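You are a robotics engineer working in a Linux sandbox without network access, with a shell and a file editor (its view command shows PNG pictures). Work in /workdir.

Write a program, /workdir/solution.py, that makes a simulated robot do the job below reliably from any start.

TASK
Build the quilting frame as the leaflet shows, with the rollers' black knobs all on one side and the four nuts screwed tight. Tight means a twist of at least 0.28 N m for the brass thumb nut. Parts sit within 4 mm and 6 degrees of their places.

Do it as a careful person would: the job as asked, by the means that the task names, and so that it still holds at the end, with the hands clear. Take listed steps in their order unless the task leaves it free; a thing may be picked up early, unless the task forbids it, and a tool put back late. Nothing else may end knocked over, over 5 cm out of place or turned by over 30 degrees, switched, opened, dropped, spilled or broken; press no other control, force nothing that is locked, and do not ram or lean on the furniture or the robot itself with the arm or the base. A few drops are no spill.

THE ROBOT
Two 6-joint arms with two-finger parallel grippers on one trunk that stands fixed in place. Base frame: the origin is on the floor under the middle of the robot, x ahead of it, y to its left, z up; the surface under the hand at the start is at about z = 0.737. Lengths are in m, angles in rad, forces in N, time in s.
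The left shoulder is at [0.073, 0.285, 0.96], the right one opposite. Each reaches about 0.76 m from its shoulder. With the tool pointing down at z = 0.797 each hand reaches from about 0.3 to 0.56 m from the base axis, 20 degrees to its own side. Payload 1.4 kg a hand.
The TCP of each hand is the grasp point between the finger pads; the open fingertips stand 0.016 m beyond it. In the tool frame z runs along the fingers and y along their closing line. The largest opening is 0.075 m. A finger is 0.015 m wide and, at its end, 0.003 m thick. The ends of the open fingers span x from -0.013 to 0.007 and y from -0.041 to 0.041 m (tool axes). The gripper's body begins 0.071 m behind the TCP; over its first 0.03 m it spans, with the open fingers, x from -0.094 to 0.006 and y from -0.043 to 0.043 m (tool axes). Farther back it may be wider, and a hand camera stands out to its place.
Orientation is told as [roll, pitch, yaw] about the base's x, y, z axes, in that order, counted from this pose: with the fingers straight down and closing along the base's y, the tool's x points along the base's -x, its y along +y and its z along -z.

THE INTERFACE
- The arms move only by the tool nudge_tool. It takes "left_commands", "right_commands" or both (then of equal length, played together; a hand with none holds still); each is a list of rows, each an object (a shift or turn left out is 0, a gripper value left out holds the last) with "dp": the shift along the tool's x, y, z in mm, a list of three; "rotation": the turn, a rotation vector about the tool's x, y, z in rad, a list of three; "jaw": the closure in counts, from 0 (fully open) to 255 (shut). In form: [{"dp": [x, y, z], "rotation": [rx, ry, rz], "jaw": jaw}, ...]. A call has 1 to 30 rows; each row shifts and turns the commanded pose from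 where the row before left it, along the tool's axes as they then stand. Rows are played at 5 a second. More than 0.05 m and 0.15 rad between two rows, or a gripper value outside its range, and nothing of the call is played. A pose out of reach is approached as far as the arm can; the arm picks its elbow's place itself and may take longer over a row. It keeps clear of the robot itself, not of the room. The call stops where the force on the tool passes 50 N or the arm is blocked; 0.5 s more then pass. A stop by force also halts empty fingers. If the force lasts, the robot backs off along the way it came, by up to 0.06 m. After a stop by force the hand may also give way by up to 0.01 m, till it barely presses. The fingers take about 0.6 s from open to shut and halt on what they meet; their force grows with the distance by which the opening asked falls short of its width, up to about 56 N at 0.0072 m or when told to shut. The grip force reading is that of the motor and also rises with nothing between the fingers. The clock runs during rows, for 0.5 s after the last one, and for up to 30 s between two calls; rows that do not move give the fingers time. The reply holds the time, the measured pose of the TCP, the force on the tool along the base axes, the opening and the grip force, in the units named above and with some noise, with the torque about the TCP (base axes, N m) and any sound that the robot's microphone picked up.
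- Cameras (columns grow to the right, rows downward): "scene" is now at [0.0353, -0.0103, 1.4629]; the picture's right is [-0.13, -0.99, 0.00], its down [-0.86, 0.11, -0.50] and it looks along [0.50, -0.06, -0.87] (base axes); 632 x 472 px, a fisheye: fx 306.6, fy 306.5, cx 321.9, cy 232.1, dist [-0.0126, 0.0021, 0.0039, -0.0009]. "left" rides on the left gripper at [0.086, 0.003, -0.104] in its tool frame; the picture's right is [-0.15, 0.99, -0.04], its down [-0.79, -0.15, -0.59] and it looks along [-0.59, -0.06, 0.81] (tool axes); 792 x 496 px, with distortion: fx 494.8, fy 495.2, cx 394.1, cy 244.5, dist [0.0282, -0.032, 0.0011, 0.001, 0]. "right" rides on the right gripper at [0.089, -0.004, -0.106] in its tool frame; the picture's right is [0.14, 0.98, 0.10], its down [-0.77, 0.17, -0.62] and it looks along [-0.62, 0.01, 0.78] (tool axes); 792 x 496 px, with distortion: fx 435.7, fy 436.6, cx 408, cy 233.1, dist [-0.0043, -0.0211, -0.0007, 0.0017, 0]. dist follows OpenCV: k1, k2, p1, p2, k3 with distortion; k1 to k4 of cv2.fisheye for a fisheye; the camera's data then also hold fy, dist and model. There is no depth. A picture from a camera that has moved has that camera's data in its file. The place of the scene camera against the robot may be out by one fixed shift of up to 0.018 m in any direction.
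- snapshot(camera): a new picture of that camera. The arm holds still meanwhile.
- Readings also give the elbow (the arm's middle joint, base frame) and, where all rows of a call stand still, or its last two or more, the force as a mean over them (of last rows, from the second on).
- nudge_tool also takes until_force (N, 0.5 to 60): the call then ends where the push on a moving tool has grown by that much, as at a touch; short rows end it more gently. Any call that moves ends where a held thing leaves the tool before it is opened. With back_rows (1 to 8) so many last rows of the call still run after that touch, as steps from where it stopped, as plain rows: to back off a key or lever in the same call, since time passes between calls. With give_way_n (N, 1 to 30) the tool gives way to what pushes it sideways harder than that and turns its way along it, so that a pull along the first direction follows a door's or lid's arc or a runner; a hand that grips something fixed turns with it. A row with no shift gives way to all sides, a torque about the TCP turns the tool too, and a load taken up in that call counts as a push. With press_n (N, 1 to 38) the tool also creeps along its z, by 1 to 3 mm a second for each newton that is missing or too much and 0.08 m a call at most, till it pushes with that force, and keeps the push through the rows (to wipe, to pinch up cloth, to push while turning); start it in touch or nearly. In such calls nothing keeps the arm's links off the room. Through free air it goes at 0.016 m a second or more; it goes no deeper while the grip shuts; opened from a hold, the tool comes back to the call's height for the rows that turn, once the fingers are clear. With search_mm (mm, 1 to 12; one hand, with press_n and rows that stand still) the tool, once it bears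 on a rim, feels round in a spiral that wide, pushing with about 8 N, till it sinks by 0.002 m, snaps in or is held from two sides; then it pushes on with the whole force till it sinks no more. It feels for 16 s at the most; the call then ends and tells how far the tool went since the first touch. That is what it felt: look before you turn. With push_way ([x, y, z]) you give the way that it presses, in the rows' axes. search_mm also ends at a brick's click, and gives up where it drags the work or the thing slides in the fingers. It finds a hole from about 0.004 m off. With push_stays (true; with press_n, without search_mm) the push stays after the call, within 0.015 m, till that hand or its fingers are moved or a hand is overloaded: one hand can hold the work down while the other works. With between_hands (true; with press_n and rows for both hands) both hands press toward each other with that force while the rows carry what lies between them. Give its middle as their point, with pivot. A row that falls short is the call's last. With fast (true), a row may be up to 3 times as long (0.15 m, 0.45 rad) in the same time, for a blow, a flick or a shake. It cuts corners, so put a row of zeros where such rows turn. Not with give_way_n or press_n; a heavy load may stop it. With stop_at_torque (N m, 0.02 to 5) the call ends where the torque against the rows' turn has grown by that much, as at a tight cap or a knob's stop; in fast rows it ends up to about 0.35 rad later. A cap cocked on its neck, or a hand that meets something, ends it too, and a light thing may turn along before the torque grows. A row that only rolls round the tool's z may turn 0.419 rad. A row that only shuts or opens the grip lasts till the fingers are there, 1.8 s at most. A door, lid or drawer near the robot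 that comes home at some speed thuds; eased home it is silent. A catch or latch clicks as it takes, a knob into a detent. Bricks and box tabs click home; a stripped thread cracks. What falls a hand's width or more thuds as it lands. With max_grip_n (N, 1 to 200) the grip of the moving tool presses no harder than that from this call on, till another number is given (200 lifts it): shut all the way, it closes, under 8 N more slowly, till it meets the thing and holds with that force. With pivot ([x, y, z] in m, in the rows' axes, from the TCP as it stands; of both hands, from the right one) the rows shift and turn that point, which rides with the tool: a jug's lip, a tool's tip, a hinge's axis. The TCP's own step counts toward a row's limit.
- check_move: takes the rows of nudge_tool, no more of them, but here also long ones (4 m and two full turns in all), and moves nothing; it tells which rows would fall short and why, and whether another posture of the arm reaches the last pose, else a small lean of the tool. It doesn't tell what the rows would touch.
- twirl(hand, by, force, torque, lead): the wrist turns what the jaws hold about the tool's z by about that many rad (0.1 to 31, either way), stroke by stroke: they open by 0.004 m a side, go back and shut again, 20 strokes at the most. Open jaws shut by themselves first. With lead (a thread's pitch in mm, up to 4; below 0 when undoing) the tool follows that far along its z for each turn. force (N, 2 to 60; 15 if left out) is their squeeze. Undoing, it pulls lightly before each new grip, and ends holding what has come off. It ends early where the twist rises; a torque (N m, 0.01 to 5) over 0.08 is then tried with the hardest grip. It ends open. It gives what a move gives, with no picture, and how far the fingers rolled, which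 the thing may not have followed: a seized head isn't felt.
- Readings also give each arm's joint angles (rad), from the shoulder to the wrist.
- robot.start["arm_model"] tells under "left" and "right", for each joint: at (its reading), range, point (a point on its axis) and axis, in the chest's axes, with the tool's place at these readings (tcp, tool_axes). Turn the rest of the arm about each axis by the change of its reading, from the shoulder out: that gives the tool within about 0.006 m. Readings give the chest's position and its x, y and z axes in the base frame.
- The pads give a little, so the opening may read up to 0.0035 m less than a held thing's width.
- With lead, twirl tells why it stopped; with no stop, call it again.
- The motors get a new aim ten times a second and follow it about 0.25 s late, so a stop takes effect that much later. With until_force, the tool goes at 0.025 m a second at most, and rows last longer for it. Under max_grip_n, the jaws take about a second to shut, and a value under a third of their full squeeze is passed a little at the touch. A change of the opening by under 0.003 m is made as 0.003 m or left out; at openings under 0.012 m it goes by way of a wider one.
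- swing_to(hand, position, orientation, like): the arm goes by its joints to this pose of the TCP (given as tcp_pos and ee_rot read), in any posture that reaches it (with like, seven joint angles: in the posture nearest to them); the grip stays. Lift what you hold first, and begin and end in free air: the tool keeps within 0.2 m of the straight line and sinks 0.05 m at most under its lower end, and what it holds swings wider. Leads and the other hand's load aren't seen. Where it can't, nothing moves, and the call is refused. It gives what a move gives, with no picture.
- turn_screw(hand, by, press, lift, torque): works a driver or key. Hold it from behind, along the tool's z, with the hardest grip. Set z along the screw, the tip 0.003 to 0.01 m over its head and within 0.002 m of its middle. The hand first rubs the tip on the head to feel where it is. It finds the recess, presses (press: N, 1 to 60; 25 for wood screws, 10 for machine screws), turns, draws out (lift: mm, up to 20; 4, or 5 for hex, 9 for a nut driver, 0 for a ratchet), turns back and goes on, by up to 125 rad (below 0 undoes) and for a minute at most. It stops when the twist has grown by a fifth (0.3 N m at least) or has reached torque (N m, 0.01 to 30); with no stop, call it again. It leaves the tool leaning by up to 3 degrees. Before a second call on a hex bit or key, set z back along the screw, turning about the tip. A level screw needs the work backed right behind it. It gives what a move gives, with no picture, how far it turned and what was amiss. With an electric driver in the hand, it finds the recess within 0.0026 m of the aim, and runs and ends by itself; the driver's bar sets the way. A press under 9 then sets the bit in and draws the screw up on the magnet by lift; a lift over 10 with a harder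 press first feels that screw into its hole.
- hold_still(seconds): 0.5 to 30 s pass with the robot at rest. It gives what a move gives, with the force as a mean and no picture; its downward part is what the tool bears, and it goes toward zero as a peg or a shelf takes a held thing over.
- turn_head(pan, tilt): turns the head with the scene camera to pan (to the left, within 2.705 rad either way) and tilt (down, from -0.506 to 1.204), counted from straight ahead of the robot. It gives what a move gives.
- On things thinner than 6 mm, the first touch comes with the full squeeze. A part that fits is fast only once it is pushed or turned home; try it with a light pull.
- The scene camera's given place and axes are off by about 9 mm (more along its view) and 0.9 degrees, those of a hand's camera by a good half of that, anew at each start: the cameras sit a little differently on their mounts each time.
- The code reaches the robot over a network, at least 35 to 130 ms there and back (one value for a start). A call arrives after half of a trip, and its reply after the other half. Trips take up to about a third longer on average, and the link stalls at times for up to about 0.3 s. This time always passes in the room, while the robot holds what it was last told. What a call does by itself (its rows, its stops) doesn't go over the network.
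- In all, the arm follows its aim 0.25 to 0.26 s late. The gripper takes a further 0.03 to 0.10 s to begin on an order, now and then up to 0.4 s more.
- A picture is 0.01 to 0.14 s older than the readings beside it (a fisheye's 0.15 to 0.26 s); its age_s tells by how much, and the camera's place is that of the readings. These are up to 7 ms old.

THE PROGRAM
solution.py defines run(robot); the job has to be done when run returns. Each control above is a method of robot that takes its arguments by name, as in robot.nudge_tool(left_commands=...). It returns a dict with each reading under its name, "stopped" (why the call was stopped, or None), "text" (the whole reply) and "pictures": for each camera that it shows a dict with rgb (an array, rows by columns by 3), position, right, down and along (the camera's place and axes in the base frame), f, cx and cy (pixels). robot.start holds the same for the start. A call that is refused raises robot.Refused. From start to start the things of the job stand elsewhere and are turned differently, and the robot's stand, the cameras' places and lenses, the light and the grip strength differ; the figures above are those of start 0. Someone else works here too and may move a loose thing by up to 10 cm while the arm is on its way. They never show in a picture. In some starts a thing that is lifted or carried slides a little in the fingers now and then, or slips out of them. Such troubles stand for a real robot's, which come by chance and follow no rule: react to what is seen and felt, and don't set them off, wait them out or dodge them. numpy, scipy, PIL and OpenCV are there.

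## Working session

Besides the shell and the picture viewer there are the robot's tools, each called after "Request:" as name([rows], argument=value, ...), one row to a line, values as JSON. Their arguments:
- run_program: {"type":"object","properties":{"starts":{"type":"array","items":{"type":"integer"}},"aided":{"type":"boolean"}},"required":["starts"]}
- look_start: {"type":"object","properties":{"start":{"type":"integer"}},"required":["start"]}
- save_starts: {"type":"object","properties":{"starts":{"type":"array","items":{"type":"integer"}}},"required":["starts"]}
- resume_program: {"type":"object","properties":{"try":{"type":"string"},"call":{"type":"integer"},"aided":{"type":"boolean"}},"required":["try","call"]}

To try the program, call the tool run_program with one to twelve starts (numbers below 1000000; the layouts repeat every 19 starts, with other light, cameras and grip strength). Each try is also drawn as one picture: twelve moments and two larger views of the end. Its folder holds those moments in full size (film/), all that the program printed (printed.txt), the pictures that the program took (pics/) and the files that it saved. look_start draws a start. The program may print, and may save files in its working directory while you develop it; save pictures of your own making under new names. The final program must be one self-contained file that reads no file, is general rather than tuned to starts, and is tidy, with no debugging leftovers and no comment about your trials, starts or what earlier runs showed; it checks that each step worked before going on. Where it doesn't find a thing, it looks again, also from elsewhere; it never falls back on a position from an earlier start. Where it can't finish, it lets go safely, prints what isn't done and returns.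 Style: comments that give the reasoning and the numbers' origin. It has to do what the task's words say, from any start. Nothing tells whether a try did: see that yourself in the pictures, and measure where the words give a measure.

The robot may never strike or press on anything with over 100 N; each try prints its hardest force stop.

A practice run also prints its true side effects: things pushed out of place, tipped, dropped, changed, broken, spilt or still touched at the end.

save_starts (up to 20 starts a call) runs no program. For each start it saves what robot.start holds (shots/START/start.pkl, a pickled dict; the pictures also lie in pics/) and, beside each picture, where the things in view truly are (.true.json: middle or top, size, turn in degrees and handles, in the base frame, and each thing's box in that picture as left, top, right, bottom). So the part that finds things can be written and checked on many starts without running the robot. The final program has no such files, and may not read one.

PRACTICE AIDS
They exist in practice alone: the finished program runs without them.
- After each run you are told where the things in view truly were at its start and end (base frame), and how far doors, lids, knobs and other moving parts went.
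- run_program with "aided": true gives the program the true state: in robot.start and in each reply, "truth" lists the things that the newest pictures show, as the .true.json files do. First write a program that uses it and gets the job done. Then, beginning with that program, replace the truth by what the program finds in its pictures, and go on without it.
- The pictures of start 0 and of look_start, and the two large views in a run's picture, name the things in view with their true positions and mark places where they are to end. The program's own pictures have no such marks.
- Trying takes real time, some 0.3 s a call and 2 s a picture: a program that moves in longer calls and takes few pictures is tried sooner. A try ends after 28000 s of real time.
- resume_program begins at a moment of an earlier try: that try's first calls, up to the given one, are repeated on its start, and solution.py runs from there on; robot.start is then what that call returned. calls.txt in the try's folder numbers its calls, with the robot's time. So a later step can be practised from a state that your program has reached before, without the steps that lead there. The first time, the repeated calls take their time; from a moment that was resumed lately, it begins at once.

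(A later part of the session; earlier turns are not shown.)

```bash
cd /workdir; ls -la . src dev runs; wc -l src/* dev/*.py solution.py; cat solution.py
```

```text
.:
total 36
drwxr-xr-x  8 agent agent 4096 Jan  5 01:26 .
drwxr-xr-x 22 root  root  4096 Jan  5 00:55 ..
drwxr-xr-x  3 agent agent 4096 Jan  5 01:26 dev
drwxr-xr-x  2 agent agent 4096 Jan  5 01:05 pics
drwxr-xr-x  9 agent agent 4096 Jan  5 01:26 runs
drwxr-xr-x 22 agent agent 4096 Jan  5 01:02 shots
-rw-r--r--  1 agent agent 2624 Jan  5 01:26 solution.py
drwxr-xr-x  2 agent agent 4096 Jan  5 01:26 src
drwxr-xr-x  3 agent agent 4096 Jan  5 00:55 start0

dev:
total 160
drwxr-xr-x 3 agent agent  4096 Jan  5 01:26 .
drwxr-xr-x 8 agent agent  4096 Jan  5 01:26 ..
drwxr-xr-x 2 agent agent  4096 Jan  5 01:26 __pycache__
-rw-r--r-- 1 agent agent  1945 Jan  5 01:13 ba.py
-rw-r--r-- 1 agent agent 12623 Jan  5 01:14 ba5.pkl
-rwxr-xr-x 1 agent agent    95 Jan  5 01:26 build.sh
-rw-r--r-- 1 agent agent  1176 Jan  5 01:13 cal1.py
-rw-r--r-- 1 agent agent  1708 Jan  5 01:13 cal2.py
-rw-r--r-- 1 agent agent  2283 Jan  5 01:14 cal3.py
-rw-r--r-- 1 agent agent  4830 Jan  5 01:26 dbg.py
-rw-r--r-- 1 agent agent  9754 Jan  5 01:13 fit0.py
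-rw-r--r-- 1 agent agent   756 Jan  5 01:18 grip.py
-rw-r--r-- 1 agent agent   449 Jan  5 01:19 grip2.py
-rw-r--r-- 1 agent agent  3024 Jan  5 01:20 grip3.py
-rw-r--r-- 1 agent agent  5393 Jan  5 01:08 kin.py
-rw-r--r-- 1 agent agent   764 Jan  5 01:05 mont.py
-rw-r--r-- 1 agent agent  8442 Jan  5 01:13 poses5.pkl
-rw-r--r-- 1 agent agent 48369 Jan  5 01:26 sol.py
-rw-r--r-- 1 agent agent  1649 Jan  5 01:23 tone.py
-rw-r--r-- 1 agent agent  1759 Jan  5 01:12 vis0.py

runs:
total 36
drwxr-xr-x 9 agent agent 4096 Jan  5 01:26 .
drwxr-xr-x 8 agent agent 4096 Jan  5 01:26 ..
drwxr-xr-x 3 agent agent 4096 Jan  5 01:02 002_start1
drwxr-xr-x 4 agent agent 4096 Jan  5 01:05 003_start0
drwxr-xr-x 4 agent agent 4096 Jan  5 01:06 004_start0
drwxr-xr-x 4 agent agent 4096 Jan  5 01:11 005_start0
drwxr-xr-x 4 agent agent 4096 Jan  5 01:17 006_start6
drwxr-xr-x 4 agent agent 4096 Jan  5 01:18 007_start6
drwxr-xr-x 5 agent agent 4096 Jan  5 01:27 008_start0

src:
total 68
drwxr-xr-x 2 agent agent  4096 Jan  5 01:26 .
drwxr-xr-x 8 agent agent  4096 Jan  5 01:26 ..
-rw-r--r-- 1 agent agent 12432 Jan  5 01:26 a_geom.py
-rw-r--r-- 1 agent agent  8427 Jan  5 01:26 b_pic.py
-rw-r--r-- 1 agent agent 14684 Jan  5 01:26 c_arm.py
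-rw-r--r-- 1 agent agent 12826 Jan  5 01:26 d_world.py
   282 src/a_geom.py
   153 src/b_pic.py
   293 src/c_arm.py
   269 src/d_world.py
    30 dev/ba.py
    22 dev/cal1.py
    24 dev/cal2.py
    29 dev/cal3.py
    84 dev/dbg.py
   135 dev/fit0.py
    13 dev/grip.py
     8 dev/grip2.py
    49 dev/grip3.py
   111 dev/kin.py
    15 dev/mont.py
   997 dev/sol.py
    23 dev/tone.py
    29 dev/vis0.py
    38 solution.py
  2604 total
import sys; sys.path.insert(0,'/workdir/dev')
from dbg import *
def run(robot):
    robot=Rec(robot); link=Link(robot); w=World(link); L,R=w.arms
    from_truth(w,robot.start['truth'])
    def go(a,M):
        q=a.reach(M); n=int(abs(q-a.q).max()/.08)+1; a.follow(list(np.linspace(a.q,q,n+1)[1:]))
    def tr(name): print('   truth',[(t['centre'],t['yaw'],t['tilt']) for t in robot.truth if NAMES[t['name']]==name])
    go(L,tool_pose([.36,.05,.95],-.2,.0)); w.look(L)
    go(L,tool_pose([.38,.27,.89],.9,.0)); w.look(L)
    go(L,tool_pose([.44,.32,.86],0,.0)); w.look(L)
    go(L,tool_pose([.26,.32,.85],0,.2)); w.look(L)
    go(L,tool_pose([.5,.35,.85],-1.4,.2)); w.look(L)
    go(L,tool_pose([.28,.35,.85],-1.4,.2)); w.look(L)
    go(L,tool_pose([.40,.1,.9],-1.4,.1)); w.look(L)
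    go(L,tool_pose([.42,.08,.85],-1.3,.5)); w.look(L)
    go(R,tool_pose([.30,-.33,.97],1.0,.1)); w.look(R)
    go(R,tool_pose([.36,-.15,.95],.3,0)); w.look(R)
    go(R,tool_pose([.33,-.33,.95],-1.0,.1)); w.look(R)
    w.look(); compare(w,robot.truth)
    leg=w.known('leg')[0]; yaw=yaw_of(w.board.pose); tilt=.5
    def G(): return tool_pose(apply(leg.pose,[0,0,52*w.mm]),yaw,tilt)
    go(R,shifted(G(),EZ*.12)); R.jaws(.045); R.move(shifted(G(),EZ*.03)); w.look(R)
    R.move(G()); print(R.settle(G())*1000); w.look(R); R.jaws(0); print('width',R.opening,R.value('grip_force'))
    w.put(leg,R,leg.pose,spread(1.5,1.5,2,2)); R.move(shifted(R.pose,EZ*.04),.005); w.look(R); tr('leg')
    R.move(shifted(R.pose,EZ*.1)); w.look(R); print(leg.relative[:3,3]*1000)
    def goal(h): return w.on(w.base,flat([.075,-.132,h],np.pi/2))@inverse(leg.relative)
    go(R,goal(.12)); w.look(R); R.move(goal(.035)); w.look(R); w.look(L)
    tip=apply(leg.relative,[0,0,-16*w.mm])
    R.move(goal(.020)); print(R.settle(goal(.020),tip)*1000); w.look(R); w.look(L); print(R.settle(goal(.020),tip)*1000); tr('leg'); tr('base')
    dump(w,link,'ck.pkl'); print('CK',robot.n)
    def st(tag): w.refresh(); print(tag,link.reading['t'],difference(R.pose@pose(p=tip),goal(0)@pose(p=tip))*1000,R.value('contact_force'))
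    st('hover'); way=(R.pose[:3,:3].T@-EZ).tolist()
    R.nudge([{'dp':[0,0,0]}]*3,press_n=10,search_mm=4,push_way=way); st('search'); w.look(R,True); tr('leg'); tr('base')
    R.anchor(); st('anchor'); w.loosen(leg,spread(2,2,3,3)); w.look(L)
    R.nudge([{'dp':[0,0,0]}]*8,press_n=25,push_way=way); st('press'); w.look(R,True); tr('leg'); tr('base')
    R.anchor(); st('anchor')
    R.jaws(.045); w.put(leg,w.base,leg.pose,spread(2,3,3,3)); R.move(shifted(R.pose,EZ*.03)); w.look(R); w.look(L); tr('leg'); tr('base'); print(leg.relative*1000)
```

```bash
cd /workdir; cat src/a_geom.py src/b_pic.py
```

```text
"""Builds the table frame for mini quilts: legs, rails, rollers, keeper bars, thumb nuts.

The arms' readings are centimetres and degrees off, while the parts fit with about a millimetre
of play.  So every picture is matched against a model of the kit, and one Kalman filter keeps
the parts' poses together with the errors of the arms and cameras.  The last millimetre of each
fit is found by touch, and each step is checked in a picture before the next begins.
"""
import itertools

import cv2
import numpy as np
from scipy.ndimage import gaussian_filter1d
from scipy.spatial import ConvexHull
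from scipy.spatial.transform import Rotation

# ------------------------------------------------------------------------------------------
# Poses
# ------------------------------------------------------------------------------------------
MM = 0.001
DEG = np.pi / 180
EX, EY, EZ = np.eye(3)
DOWN = np.diag([-1.0, 1.0, -1.0])  # the tool's axes at roll = pitch = yaw = 0
norm = np.linalg.norm


def unit(v):
    return np.asarray(v, float) / (norm(v) + 1e-12)


def turn(vector):
    """Rotation matrix of a rotation vector."""
    return cv2.Rodrigues(np.array(vector, float))[0]


def turn_of(R):
    """Rotation vector of a rotation matrix."""
    return Rotation.from_matrix(R[:3, :3]).as_rotvec()


def pose(R=None, p=None):
    M = np.eye(4)
    if R is not None:
        M[:3, :3] = R
    if p is not None:
        M[:3, 3] = p
    return M


def inverse(M):
    return pose(M[:3, :3].T, -M[:3, :3].T @ M[:3, 3])


def apply(M, points):
    return np.asarray(points) @ M[:3, :3].T + M[:3, 3]


def shifted(M, d):
    return pose(M[:3, :3], M[:3, 3] + d)


def turned(M, vector, about):
    """M turned about a point, both given in M's parent frame."""
    R = turn(vector)
    return pose(R, about - R @ about) @ M


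def nudged(M, twist):
    """M shifted by twist[:3] and turned by twist[3:] about its own origin."""
    return pose(turn(twist[3:]) @ M[:3, :3], M[:3, 3] + twist[:3])


def difference(A, B):
    """The twist that nudges B into A."""
    return np.r_[A[:3, 3] - B[:3, 3], turn_of(A[:3, :3] @ B[:3, :3].T)]


def flat(p, yaw=0.0):
    return pose(turn(EZ * yaw), p)


def yaw_of(M):
    return np.arctan2(M[1, 0], M[0, 0])


def tool_pose(p, yaw=0.0, tilt=0.0, lean=0.0):
    """Tool pose: tilt swings the fingers away from the camera's side, lean along the jaws."""
    return pose(turn(EZ * yaw) @ turn(-EY * tilt) @ turn(EX * lean) @ DOWN, p)


def lever(r, R=np.eye(3)):
    """6 x 6 map from a twist in the axes R to the twist of a point r away, in base axes."""
    M = np.zeros((6, 6))
    M[:3, :3] = M[3:, 3:] = R
    M[:3, 3:] = np.array([[0, r[2], -r[1]], [-r[2], 0, r[0]], [r[1], -r[0], 0]]) @ R
    return M


# ------------------------------------------------------------------------------------------
# Shapes
# ------------------------------------------------------------------------------------------
MAT, TABLE, DARK, LIGHT, BRASS, STEEL, CLOTH, BLACK, HOLE, FINGER, UNKNOWN = range(11)
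# Warmth log(R/B) and lightness log(G) of each material's upper face, counted from the blue
# mat.  Only their steps across an edge are used, which colour cast and exposure don't change.
TONES = np.array([[0, 0], [.55, .8], [.6, .1], [.67, .65], [1.15, .55], [.22, .8], [.34, .65],
                  [.27, -.35], [.72, -1.0], [.28, -.45], [0, 0]])
SIDE_SHADE = 0.6  # how much lower the lightness of an upright face is

# The kit in mm, measured from pictures, at its largest size; the filter finds each kit's scale.
BASE_SIZE = (200, 316, 20)
SOCKET_X, SOCKET_Y, SOCKET = 75, 132, 16.5
LEG_SIDE, LEG_BODY, TENON, STUD = 24, 70, 16, 48
BAR_LENGTH, BAR_WIDTH, RAIL_HEIGHT, KEEPER_HEIGHT = 184, 20, 24, 12
NOTCH_PITCH, NOTCH_WIDTH, NOTCH_DEPTH = 42, 13.3, 12.4
ROLLER_DIAMETER, AXLE, KNOB = 25, 11, 28
NUT_DIAMETER, NUT_HEIGHT, NUT_HEAD = 27, 14, 10
BOARD_SIZE = (320, 859, 10)
RACK_Y, RACK_PITCH, RACK_HEIGHT = -395.5, 70, 20
CRADLE_Y, CRADLE_PITCH, CRADLE_AXIS = 338, 60, 18


class Solid:
    """A convex piece of a body, with sample points along its edges."""

    def __init__(self, corners, material, points, tangents, axis=None):
        planes = ConvexHull(corners).equations
        self.planes = planes[np.unique(planes.round(6), axis=0, return_index=True)[1]]
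        self.corners, self.material = corners, material
        self.points, self.tangents = points, tangents
        self.axis = axis  # of a cylinder
        self.middle = (corners.max(0) + corners.min(0)) / 2
        self.half = (corners.max(0) - corners.min(0)) / 2


def fractions(length):
    """Where to sample an edge; short edges get denser samples, as they fix a part lengthwise."""
    n = int(np.clip(1.6 * np.sqrt(length / MM), 2, 40))
    return np.arange(1, n + 1)[:, None] / (n + 1)


def block(corners, material):
    """A solid with a box's eight corners (mm), listed like binary numbers."""
    corners = np.array(corners, float) * MM
    points, tangents = [], []
    for i, bit in itertools.product(range(8), (1, 2, 4)):
        if not i & bit:
            along = corners[i + bit] - corners[i]
            points.append(corners[i] + fractions(norm(along)) * along)
            tangents.append(np.tile(unit(along), (len(points[-1]), 1)))
    return Solid(corners, material, np.vstack(points), np.vstack(tangents))


def box(middle, size, material):
    signs = np.array(list(itertools.product((-.5, .5), repeat=3)))
    return block(np.add(middle, signs * size), material)


def rod(middle, axis, length, diameter, material):
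    E, angles = np.eye(3), np.arange(20) * np.pi / 10
    radial = np.outer(np.cos(angles), E[axis - 2]) + np.outer(np.sin(angles), E[axis - 1])
    rims = np.vstack([middle + radial * diameter / 2 + E[axis] * length * k for k in (-.5, .5)])
    tangents = np.tile(np.cross(E[axis], radial), (2, 1))
    return Solid(rims * MM, material, rims * MM, tangents, axis)


def teeth(length, pitch, gap):
    """Middle and length of the four teeth that three notches leave of a bar."""
    ends = [-length / 2, *(k * pitch + s * gap for k in (-1, 0, 1) for s in (-.5, .5)), length / 2]
    return [((a + b) / 2, b - a) for a, b in zip(ends[::2], ends[1::2])]


def bores(height):
    """Holes are drawn as dark plugs that stand a hair proud."""
    return [rod([x, 0, 0], 2, height + .02, 9, HOLE) for x in (-SOCKET_X, SOCKET_X)]


def kit_shapes():
    """Origins: board and base on their top, a leg at its shoulder, the others in the middle."""
    length, width, thick = BOARD_SIZE
    board = [box([0, 0, -thick / 2 - .1], [length, width, thick - .2], UNKNOWN),
             box([0, 0, -.5], [length - 6, width - 6, 1], MAT),
             box([0, 0, -.6], [length, width, 1], TABLE),
             box([0, RACK_Y, RACK_HEIGHT / 2], [260, 36, RACK_HEIGHT], LIGHT)]
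    for x in (-SOCKET_Y, SOCKET_Y):
        board.append(box([x, CRADLE_Y, 6], [16, 160, 12], LIGHT))
        board += [box([x, CRADLE_Y + y, 18], [16, size, 12], LIGHT)
                  for y, size in teeth(160, CRADLE_PITCH, 14)]
    base = [box([0, 0, -BASE_SIZE[2] / 2], BASE_SIZE, DARK)]
    base += [box([i * SOCKET_X, j * SOCKET_Y, -1], [SOCKET, SOCKET, 2.02], HOLE)
             for i in (-1, 1) for j in (-1, 1)]
    leg = [box([0, 0, LEG_BODY / 2], [LEG_SIDE, LEG_SIDE, LEG_BODY], LIGHT),
           box([0, 0, -TENON / 2], [15.5, 15.5, TENON], LIGHT),
           rod([0, 0, LEG_BODY + STUD / 2], 2, STUD, 7.5, STEEL)]
    rail = [box([0, 0, -NOTCH_DEPTH / 2], [BAR_LENGTH, BAR_WIDTH, RAIL_HEIGHT - NOTCH_DEPTH], LIGHT)]
    rail += [box([x, 0, (RAIL_HEIGHT - NOTCH_DEPTH) / 2], [size, BAR_WIDTH, NOTCH_DEPTH], LIGHT)
             for x, size in teeth(BAR_LENGTH, NOTCH_PITCH, NOTCH_WIDTH)]
    keeper = [box([0, 0, 0], [BAR_LENGTH, BAR_WIDTH, KEEPER_HEIGHT], DARK)]
    roller = [rod([0, 0, 0], 0, 226, ROLLER_DIAMETER, CLOTH), rod([0, 0, 0], 0, 240, 24, LIGHT),
              rod([-5, 0, 0], 0, 292, AXLE, LIGHT), rod([145, 0, 0], 0, 12, KNOB, BLACK)]
    nut = [rod([0, 0, (NUT_HEIGHT - NUT_HEAD) / 2], 2, NUT_HEAD, NUT_DIAMETER, BRASS),
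           rod([0, 0, -NUT_HEAD / 2], 2, NUT_HEIGHT - NUT_HEAD, 16, BRASS),
           rod([0, 0, 0], 2, NUT_HEIGHT + .02, 8.4, HOLE)]
    return dict(board=board, base=base, leg=leg, rail=rail + bores(RAIL_HEIGHT),
                keeper=keeper + bores(KEEPER_HEIGHT), roller=roller, nut=nut)


SHAPES = kit_shapes()

# A finger's sections in the tool frame (mm), measured from its outline in the hand pictures:
# z, the heel's x, how far the heel lies behind the pad's plane, and the thickness.  The edge
# toward the camera is straight, at FINGER_FRONT.
FINGER_SECTIONS = [(16, -3, 0, 2.6), (-10.6, -28.8, .7, 7.4), (-45, -61, 3, 22.5), (-54, -94, 3, 24.5)]
FINGER_FRONT, FINGER_TIP = 7, 16


def finger_shapes(opening):
    solids, half = [], opening / MM / 2
    for side in (-1, 1):
        for i, pair in enumerate(zip(FINGER_SECTIONS, FINGER_SECTIONS[1:])):
            corners = [[x, side * (half + y), z] for z, heel, recess, thick in pair
                       for x, inner in ((heel, recess), (FINGER_FRONT, 0)) for y in (inner, thick)]
            solids.append(block(corners, FINGER if i < 2 else UNKNOWN))
    return solids + [box([-41, 0, -77], [106, 2 * half + 56, 50], UNKNOWN)]


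class Body:
    """A rigid thing.  Its pose is kept relative to what carries it: board, base or hand."""

    def __init__(self, kind, slot=None, solids=None):
        self.kind, self.slot = kind, slot
        self.solids = SHAPES[kind] if solids is None else solids
        self.parent, self.relative = None, None  # None while its place is unknown
        self.pose, self.scale = np.eye(4), 1.0   # in the base frame; kept by World.refresh
        self.seat = None                         # where it sits in the frame, once it does
        self.match, self.seen = 0.0, 0.0         # edges found in the last picture: share, number

    def samples(self, eye):
        """Edge points, their tangents and their solids' numbers, with cylinders' outlines."""
        eye = apply(inverse(self.pose), eye) / self.scale
        points, tangents, owner = [], [], []
        for i, solid in enumerate(self.solids):
            points.append(solid.points)
            tangents.append(solid.tangents)
            count = len(solid.points)
            if solid.axis is not None:
                axis, radius = np.eye(3)[solid.axis], solid.half[solid.axis - 1]
                length = 2 * solid.half[solid.axis]
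                toward = (eye - solid.middle) * (1 - axis)
                sine = min(radius / (norm(toward) + 1e-9), .99)
                across = np.cross(axis, unit(toward)) * np.sqrt(1 - sine ** 2)
                line = solid.middle + (fractions(length) - .5) * length * axis
                for side in (-1, 1):
                    points.append(line + radius * (unit(toward) * sine + side * across))
                    tangents.append(np.tile(axis, (len(line), 1)))
                    count += len(line)
            owner.append(np.full(count, i))
        return (apply(self.pose, np.vstack(points) * self.scale),
                np.vstack(tangents) @ self.pose[:3, :3].T, np.concatenate(owner))


def cast(bodies, eye, rays):
    """First hit of each ray: depth, owner (100 * body + solid), material and normal."""
    n = len(rays)
    depth, owner = np.full(n, 9.0), np.full(n, -1)
    material, normal = np.full(n, TABLE), np.tile(EZ, (n, 1))
    for b, body in enumerate(bodies):
        start = apply(inverse(body.pose), eye) / body.scale
        ways = rays @ body.pose[:3, :3] / body.scale + 1e-12
        corners = np.vstack([s.corners for s in body.solids])
        t0, t1 = (corners.min(0) - start) / ways, (corners.max(0) - start) / ways
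        near = np.flatnonzero(np.minimum(t0, t1).max(1) <= np.maximum(t0, t1).min(1))
        for i, solid in enumerate(body.solids if len(near) else ()):
            slope = ways[near] @ solid.planes[:, :3].T + 1e-15
            t = -(solid.planes[:, :3] @ start + solid.planes[:, 3]) / slope
            entries = np.where(slope < 0, t, -9)
            entry = entries.max(1)
            hit = (entry <= np.where(slope > 0, t, 9).min(1)) & (entry > 0) & (entry < depth[near])
            k = near[hit]
            depth[k], owner[k], material[k] = entry[hit], 100 * b + i, solid.material
            normal[k] = solid.planes[entries[hit].argmax(1), :3] @ body.pose[:3, :3].T
    return depth, owner, material, normal


# ------------------------------------------------------------------------------------------
# Pictures
# ------------------------------------------------------------------------------------------
TONE_WEIGHT = np.array([1.0, 0.3])  # lightness counts less than warmth, as shadows change it


def tones_of(rgb):
    logs = np.log(rgb + 8)
    return np.stack([logs[..., 0] - logs[..., 2], logs[..., 1]], -1)


def lookup(image, pixels):
    return cv2.remap(image, pixels.astype(np.float32), None, cv2.INTER_LINEAR,
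                     borderMode=cv2.BORDER_REPLICATE)


class Picture:
    def __init__(self, data, arm=None):
        axes = np.array([data['right'], data['down'], data['along']]).T
        self.read = pose(Rotation.from_matrix(axes).as_matrix(), data['position'])
        self.pose, self.arm = self.read, arm
        self.focal = np.array([data['f'], data.get('fy', data['f'])])
        self.centre = np.array([data['cx'], data['cy']])
        self.fisheye = data.get('model') == 'fisheye'
        self.dist = np.array(data.get('dist', np.zeros(5)), float)
        self.rgb = np.asarray(data['rgb'], np.float32)
        self.tones = tones_of(self.rgb)
        self.size = np.array(self.rgb.shape[1::-1])
        self.blurs = {}

    def blurred(self, sigma):
        if sigma not in self.blurs:
            self.blurs[sigma] = cv2.GaussianBlur(self.tones, (0, 0), sigma)
        return self.blurs[sigma]

    def project(self, points):
        P = (np.asarray(points) - self.pose[:3, 3]) @ self.pose[:3, :3]
        z, k = np.maximum(P[..., 2], 1e-3), self.dist
        x, y = P[..., 0] / z, P[..., 1] / z
        if self.fisheye:
            r = np.hypot(x, y) + 1e-9
            t = np.arctan(r) ** 2
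            gain = np.sqrt(t) * (1 + t * (k[0] + t * (k[1] + t * (k[2] + t * k[3])))) / r
            u, v = x * gain, y * gain
        else:
            t = np.minimum(x * x + y * y, 1.6)  # the polynomial folds back outside the picture
            gain = 1 + t * (k[0] + t * (k[1] + t * k[4]))
            u = x * gain + 2 * k[2] * x * y + k[3] * (t + 2 * x * x)
            v = y * gain + 2 * k[3] * x * y + k[2] * (t + 2 * y * y)
        return np.stack([u, v], -1) * self.focal + self.centre

    def rays(self, pixels):
        """Directions through pixels, scaled to a depth of 1."""
        K = np.array([[self.focal[0], 0, self.centre[0]], [0, self.focal[1], self.centre[1]], EZ])
        undistort = cv2.fisheye.undistortPoints if self.fisheye else cv2.undistortPoints
        xy = undistort(np.array(pixels, float).reshape(-1, 1, 2), K, self.dist).reshape(-1, 2)
        return np.c_[xy, np.ones(len(xy))] @ self.pose[:3, :3].T

    def inside(self, pixels, margin=5):
        return ((pixels > margin) & (pixels < self.size - 1 - margin)).all(-1)


class Edges:
    """The edge points of some bodies that a picture should show, and the tone step at each."""

    def __init__(self, picture, bodies, wanted):
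        eye = picture.pose[:3, 3]
        parts = [(i, *b.samples(eye)) for i, b in enumerate(bodies) if b in wanted]
        points = np.vstack([p[1] for p in parts])
        owner = np.concatenate([100 * p[0] + p[3] for p in parts])
        pixels = picture.project(points)
        along = picture.project(points + 1e-4 * np.vstack([p[2] for p in parts])) - pixels
        depth = (points - eye) @ picture.pose[:3, 2]
        length = norm(along, axis=1) + 1e-12
        normals = np.c_[-along[:, 1], along[:, 0]] / length[:, None]
        k = np.flatnonzero((depth > .03) & picture.inside(pixels)
                           & (length * depth / picture.focal[0] > .25e-4))
        self.step, self.unlike = np.zeros((0, 2)), np.zeros(0, bool)
        if len(k):
            # Two rays on each side tell what meets there, and that no second edge is so near
            # that the two would blur into one.
            near, far = (.6, 1.6) if picture.fisheye else (1, 3.2)
            probes = np.vstack([pixels[k] + d * normals[k] for d in (-far, -near, near, far)])
            hit, who, material, normal = (a.reshape(4, len(k), *a.shape[1:])
                                          for a in cast(bodies, eye, picture.rays(probes)))
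            alike = (material[:3] == material[1:]) & (
                ((normal[:3] * normal[1:]).sum(2) > .6) | (material[:3] == FINGER))
            good = (((who[1:3] == owner[k]) & (abs(hit[1:3] - depth[k]) < .008)).any(0)
                    & (hit[1:3] > depth[k] - .008).all(0) & (material != UNKNOWN).all(0)
                    & alike[0] & ~alike[1] & alike[2])
            tone = TONES[material]
            tone[..., 1] += SIDE_SHADE * (normal[..., 2].clip(0) - 1) * (material < HOLE)
            self.step, self.unlike = (tone[3] - tone[0])[good], (material[0] != material[3])[good]
            k = k[good]
        self.points, self.pixels, self.normals = points[k], pixels[k], normals[k]
        self.body = owner[k] // 100
        self.strength = np.clip((self.step ** 2) @ TONE_WEIGHT / .15, .15, 1)
        self.slope = np.stack([(picture.project(self.points + 1e-5 * e) - self.pixels) / 1e-5
                               for e in np.eye(3)], -1)  # pixels per metre

    def candidates(self, picture, reach):
        """The four likeliest picture edges along each normal: offsets (px) and weights."""
        s = np.arange(-reach - 3, reach + 3.01, .5)
        along = np.c_[self.normals[:, 1], -self.normals[:, 0]][:, None]
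        line = self.pixels[:, None] + s[:, None] * self.normals[:, None]
        profile = sum(lookup(picture.rgb, line + d * along) for d in (-1.5, -.5, .5, 1.5)) / 4
        slope = 2 * norm(gaussian_filter1d(profile, 1.8, axis=1, order=1), axis=2)
        smooth = gaussian_filter1d(profile, 1.5, axis=1)
        before, here, after = slope[:, 4:-6], slope[:, 5:-5], slope[:, 6:-4]
        peak = (here > before) & (here >= after)
        offset = s[5:-5] + peak * .25 * (before - after) / np.minimum(before - 2 * here + after, -1e-6)
        contrast = np.clip((here / (smooth[:, 5:-5].mean(2) + 30) - .025) / .1, 0, 1)
        # Where two clearly different materials meet, the step must also go the right way.
        tones = tones_of(smooth)
        size = (self.step ** 2) @ TONE_WEIGHT
        agree = ((tones[:, 10:] - tones[:, :-10]) * (self.step * TONE_WEIGHT)[:, None]).sum(2)
        agree = np.clip(1.8 * agree / np.maximum(size, 1e-3)[:, None], 0, 1)
        trust = (np.clip(size / .25, 0, 1) * self.unlike)[:, None]
        weight = peak * contrast * (1 - trust + trust * agree)
        best = np.argsort(-weight, axis=1)[:, :4]
        return np.take_along_axis(offset, best, 1), np.take_along_axis(weight, best, 1)

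    def search(self, picture, motion, rng, tries=500):
        """Cross-entropy search for the unit-normal state change that fits best, from coarse
        to fine; motion gives each point's pixel shift for each state."""
        k = rng.permutation(len(motion))[:260]
        pixels, normals, step = self.pixels[k], self.normals[k], self.step[k]
        U, S, V = np.linalg.svd(motion[k].reshape(2 * len(k), -1), full_matrices=False)
        n = int(np.clip((S / np.sqrt(len(k)) > .5).sum(), 2, 8))
        shifts = (U[:, :n] * S[:n]).T
        want = step * TONE_WEIGHT / np.maximum((step ** 2) @ TONE_WEIGHT, .15)[:, None]
        mean, spread = np.zeros(n), 1.5 * np.eye(n)
        widest = min(S[0] / np.sqrt(len(k)), 4 if picture.fisheye else 10)
        sizes = [s for s in (10, 7, 5, 3.5, 2.5, 1.8, 1.3) if s <= max(widest, 2.5)]
        for size in sizes[:1] + sizes:
            trial = rng.multivariate_normal(mean, spread, tries)
            trial[0] = mean
            at = pixels + (trial @ shifts).reshape(tries, -1, 2)
            image = picture.blurred(.6 * size)
            found = lookup(image, at + size * normals) - lookup(image, at - size * normals)
            score = np.clip((found * want).sum(2), -.3, .8).mean(1) - .002 * (trial ** 2).sum(1)
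            best = trial[np.argsort(-score)[:24]]
            mean, spread = best.mean(0), .75 * np.cov(best.T) + .25 * spread
        return mean @ V[:n]


def nearest_edges(offsets, weights, expected, sigma):
    """Soft choice among candidates: the offset, and the belief that it is the edge at all."""
    p = weights * np.exp(-.5 * ((offsets - expected[:, None]) / np.reshape(sigma, (-1, 1))) ** 2)
    total = p.sum(1)
    return (p * offsets).sum(1) / (total + 1e-12), total / (total + .12)
```

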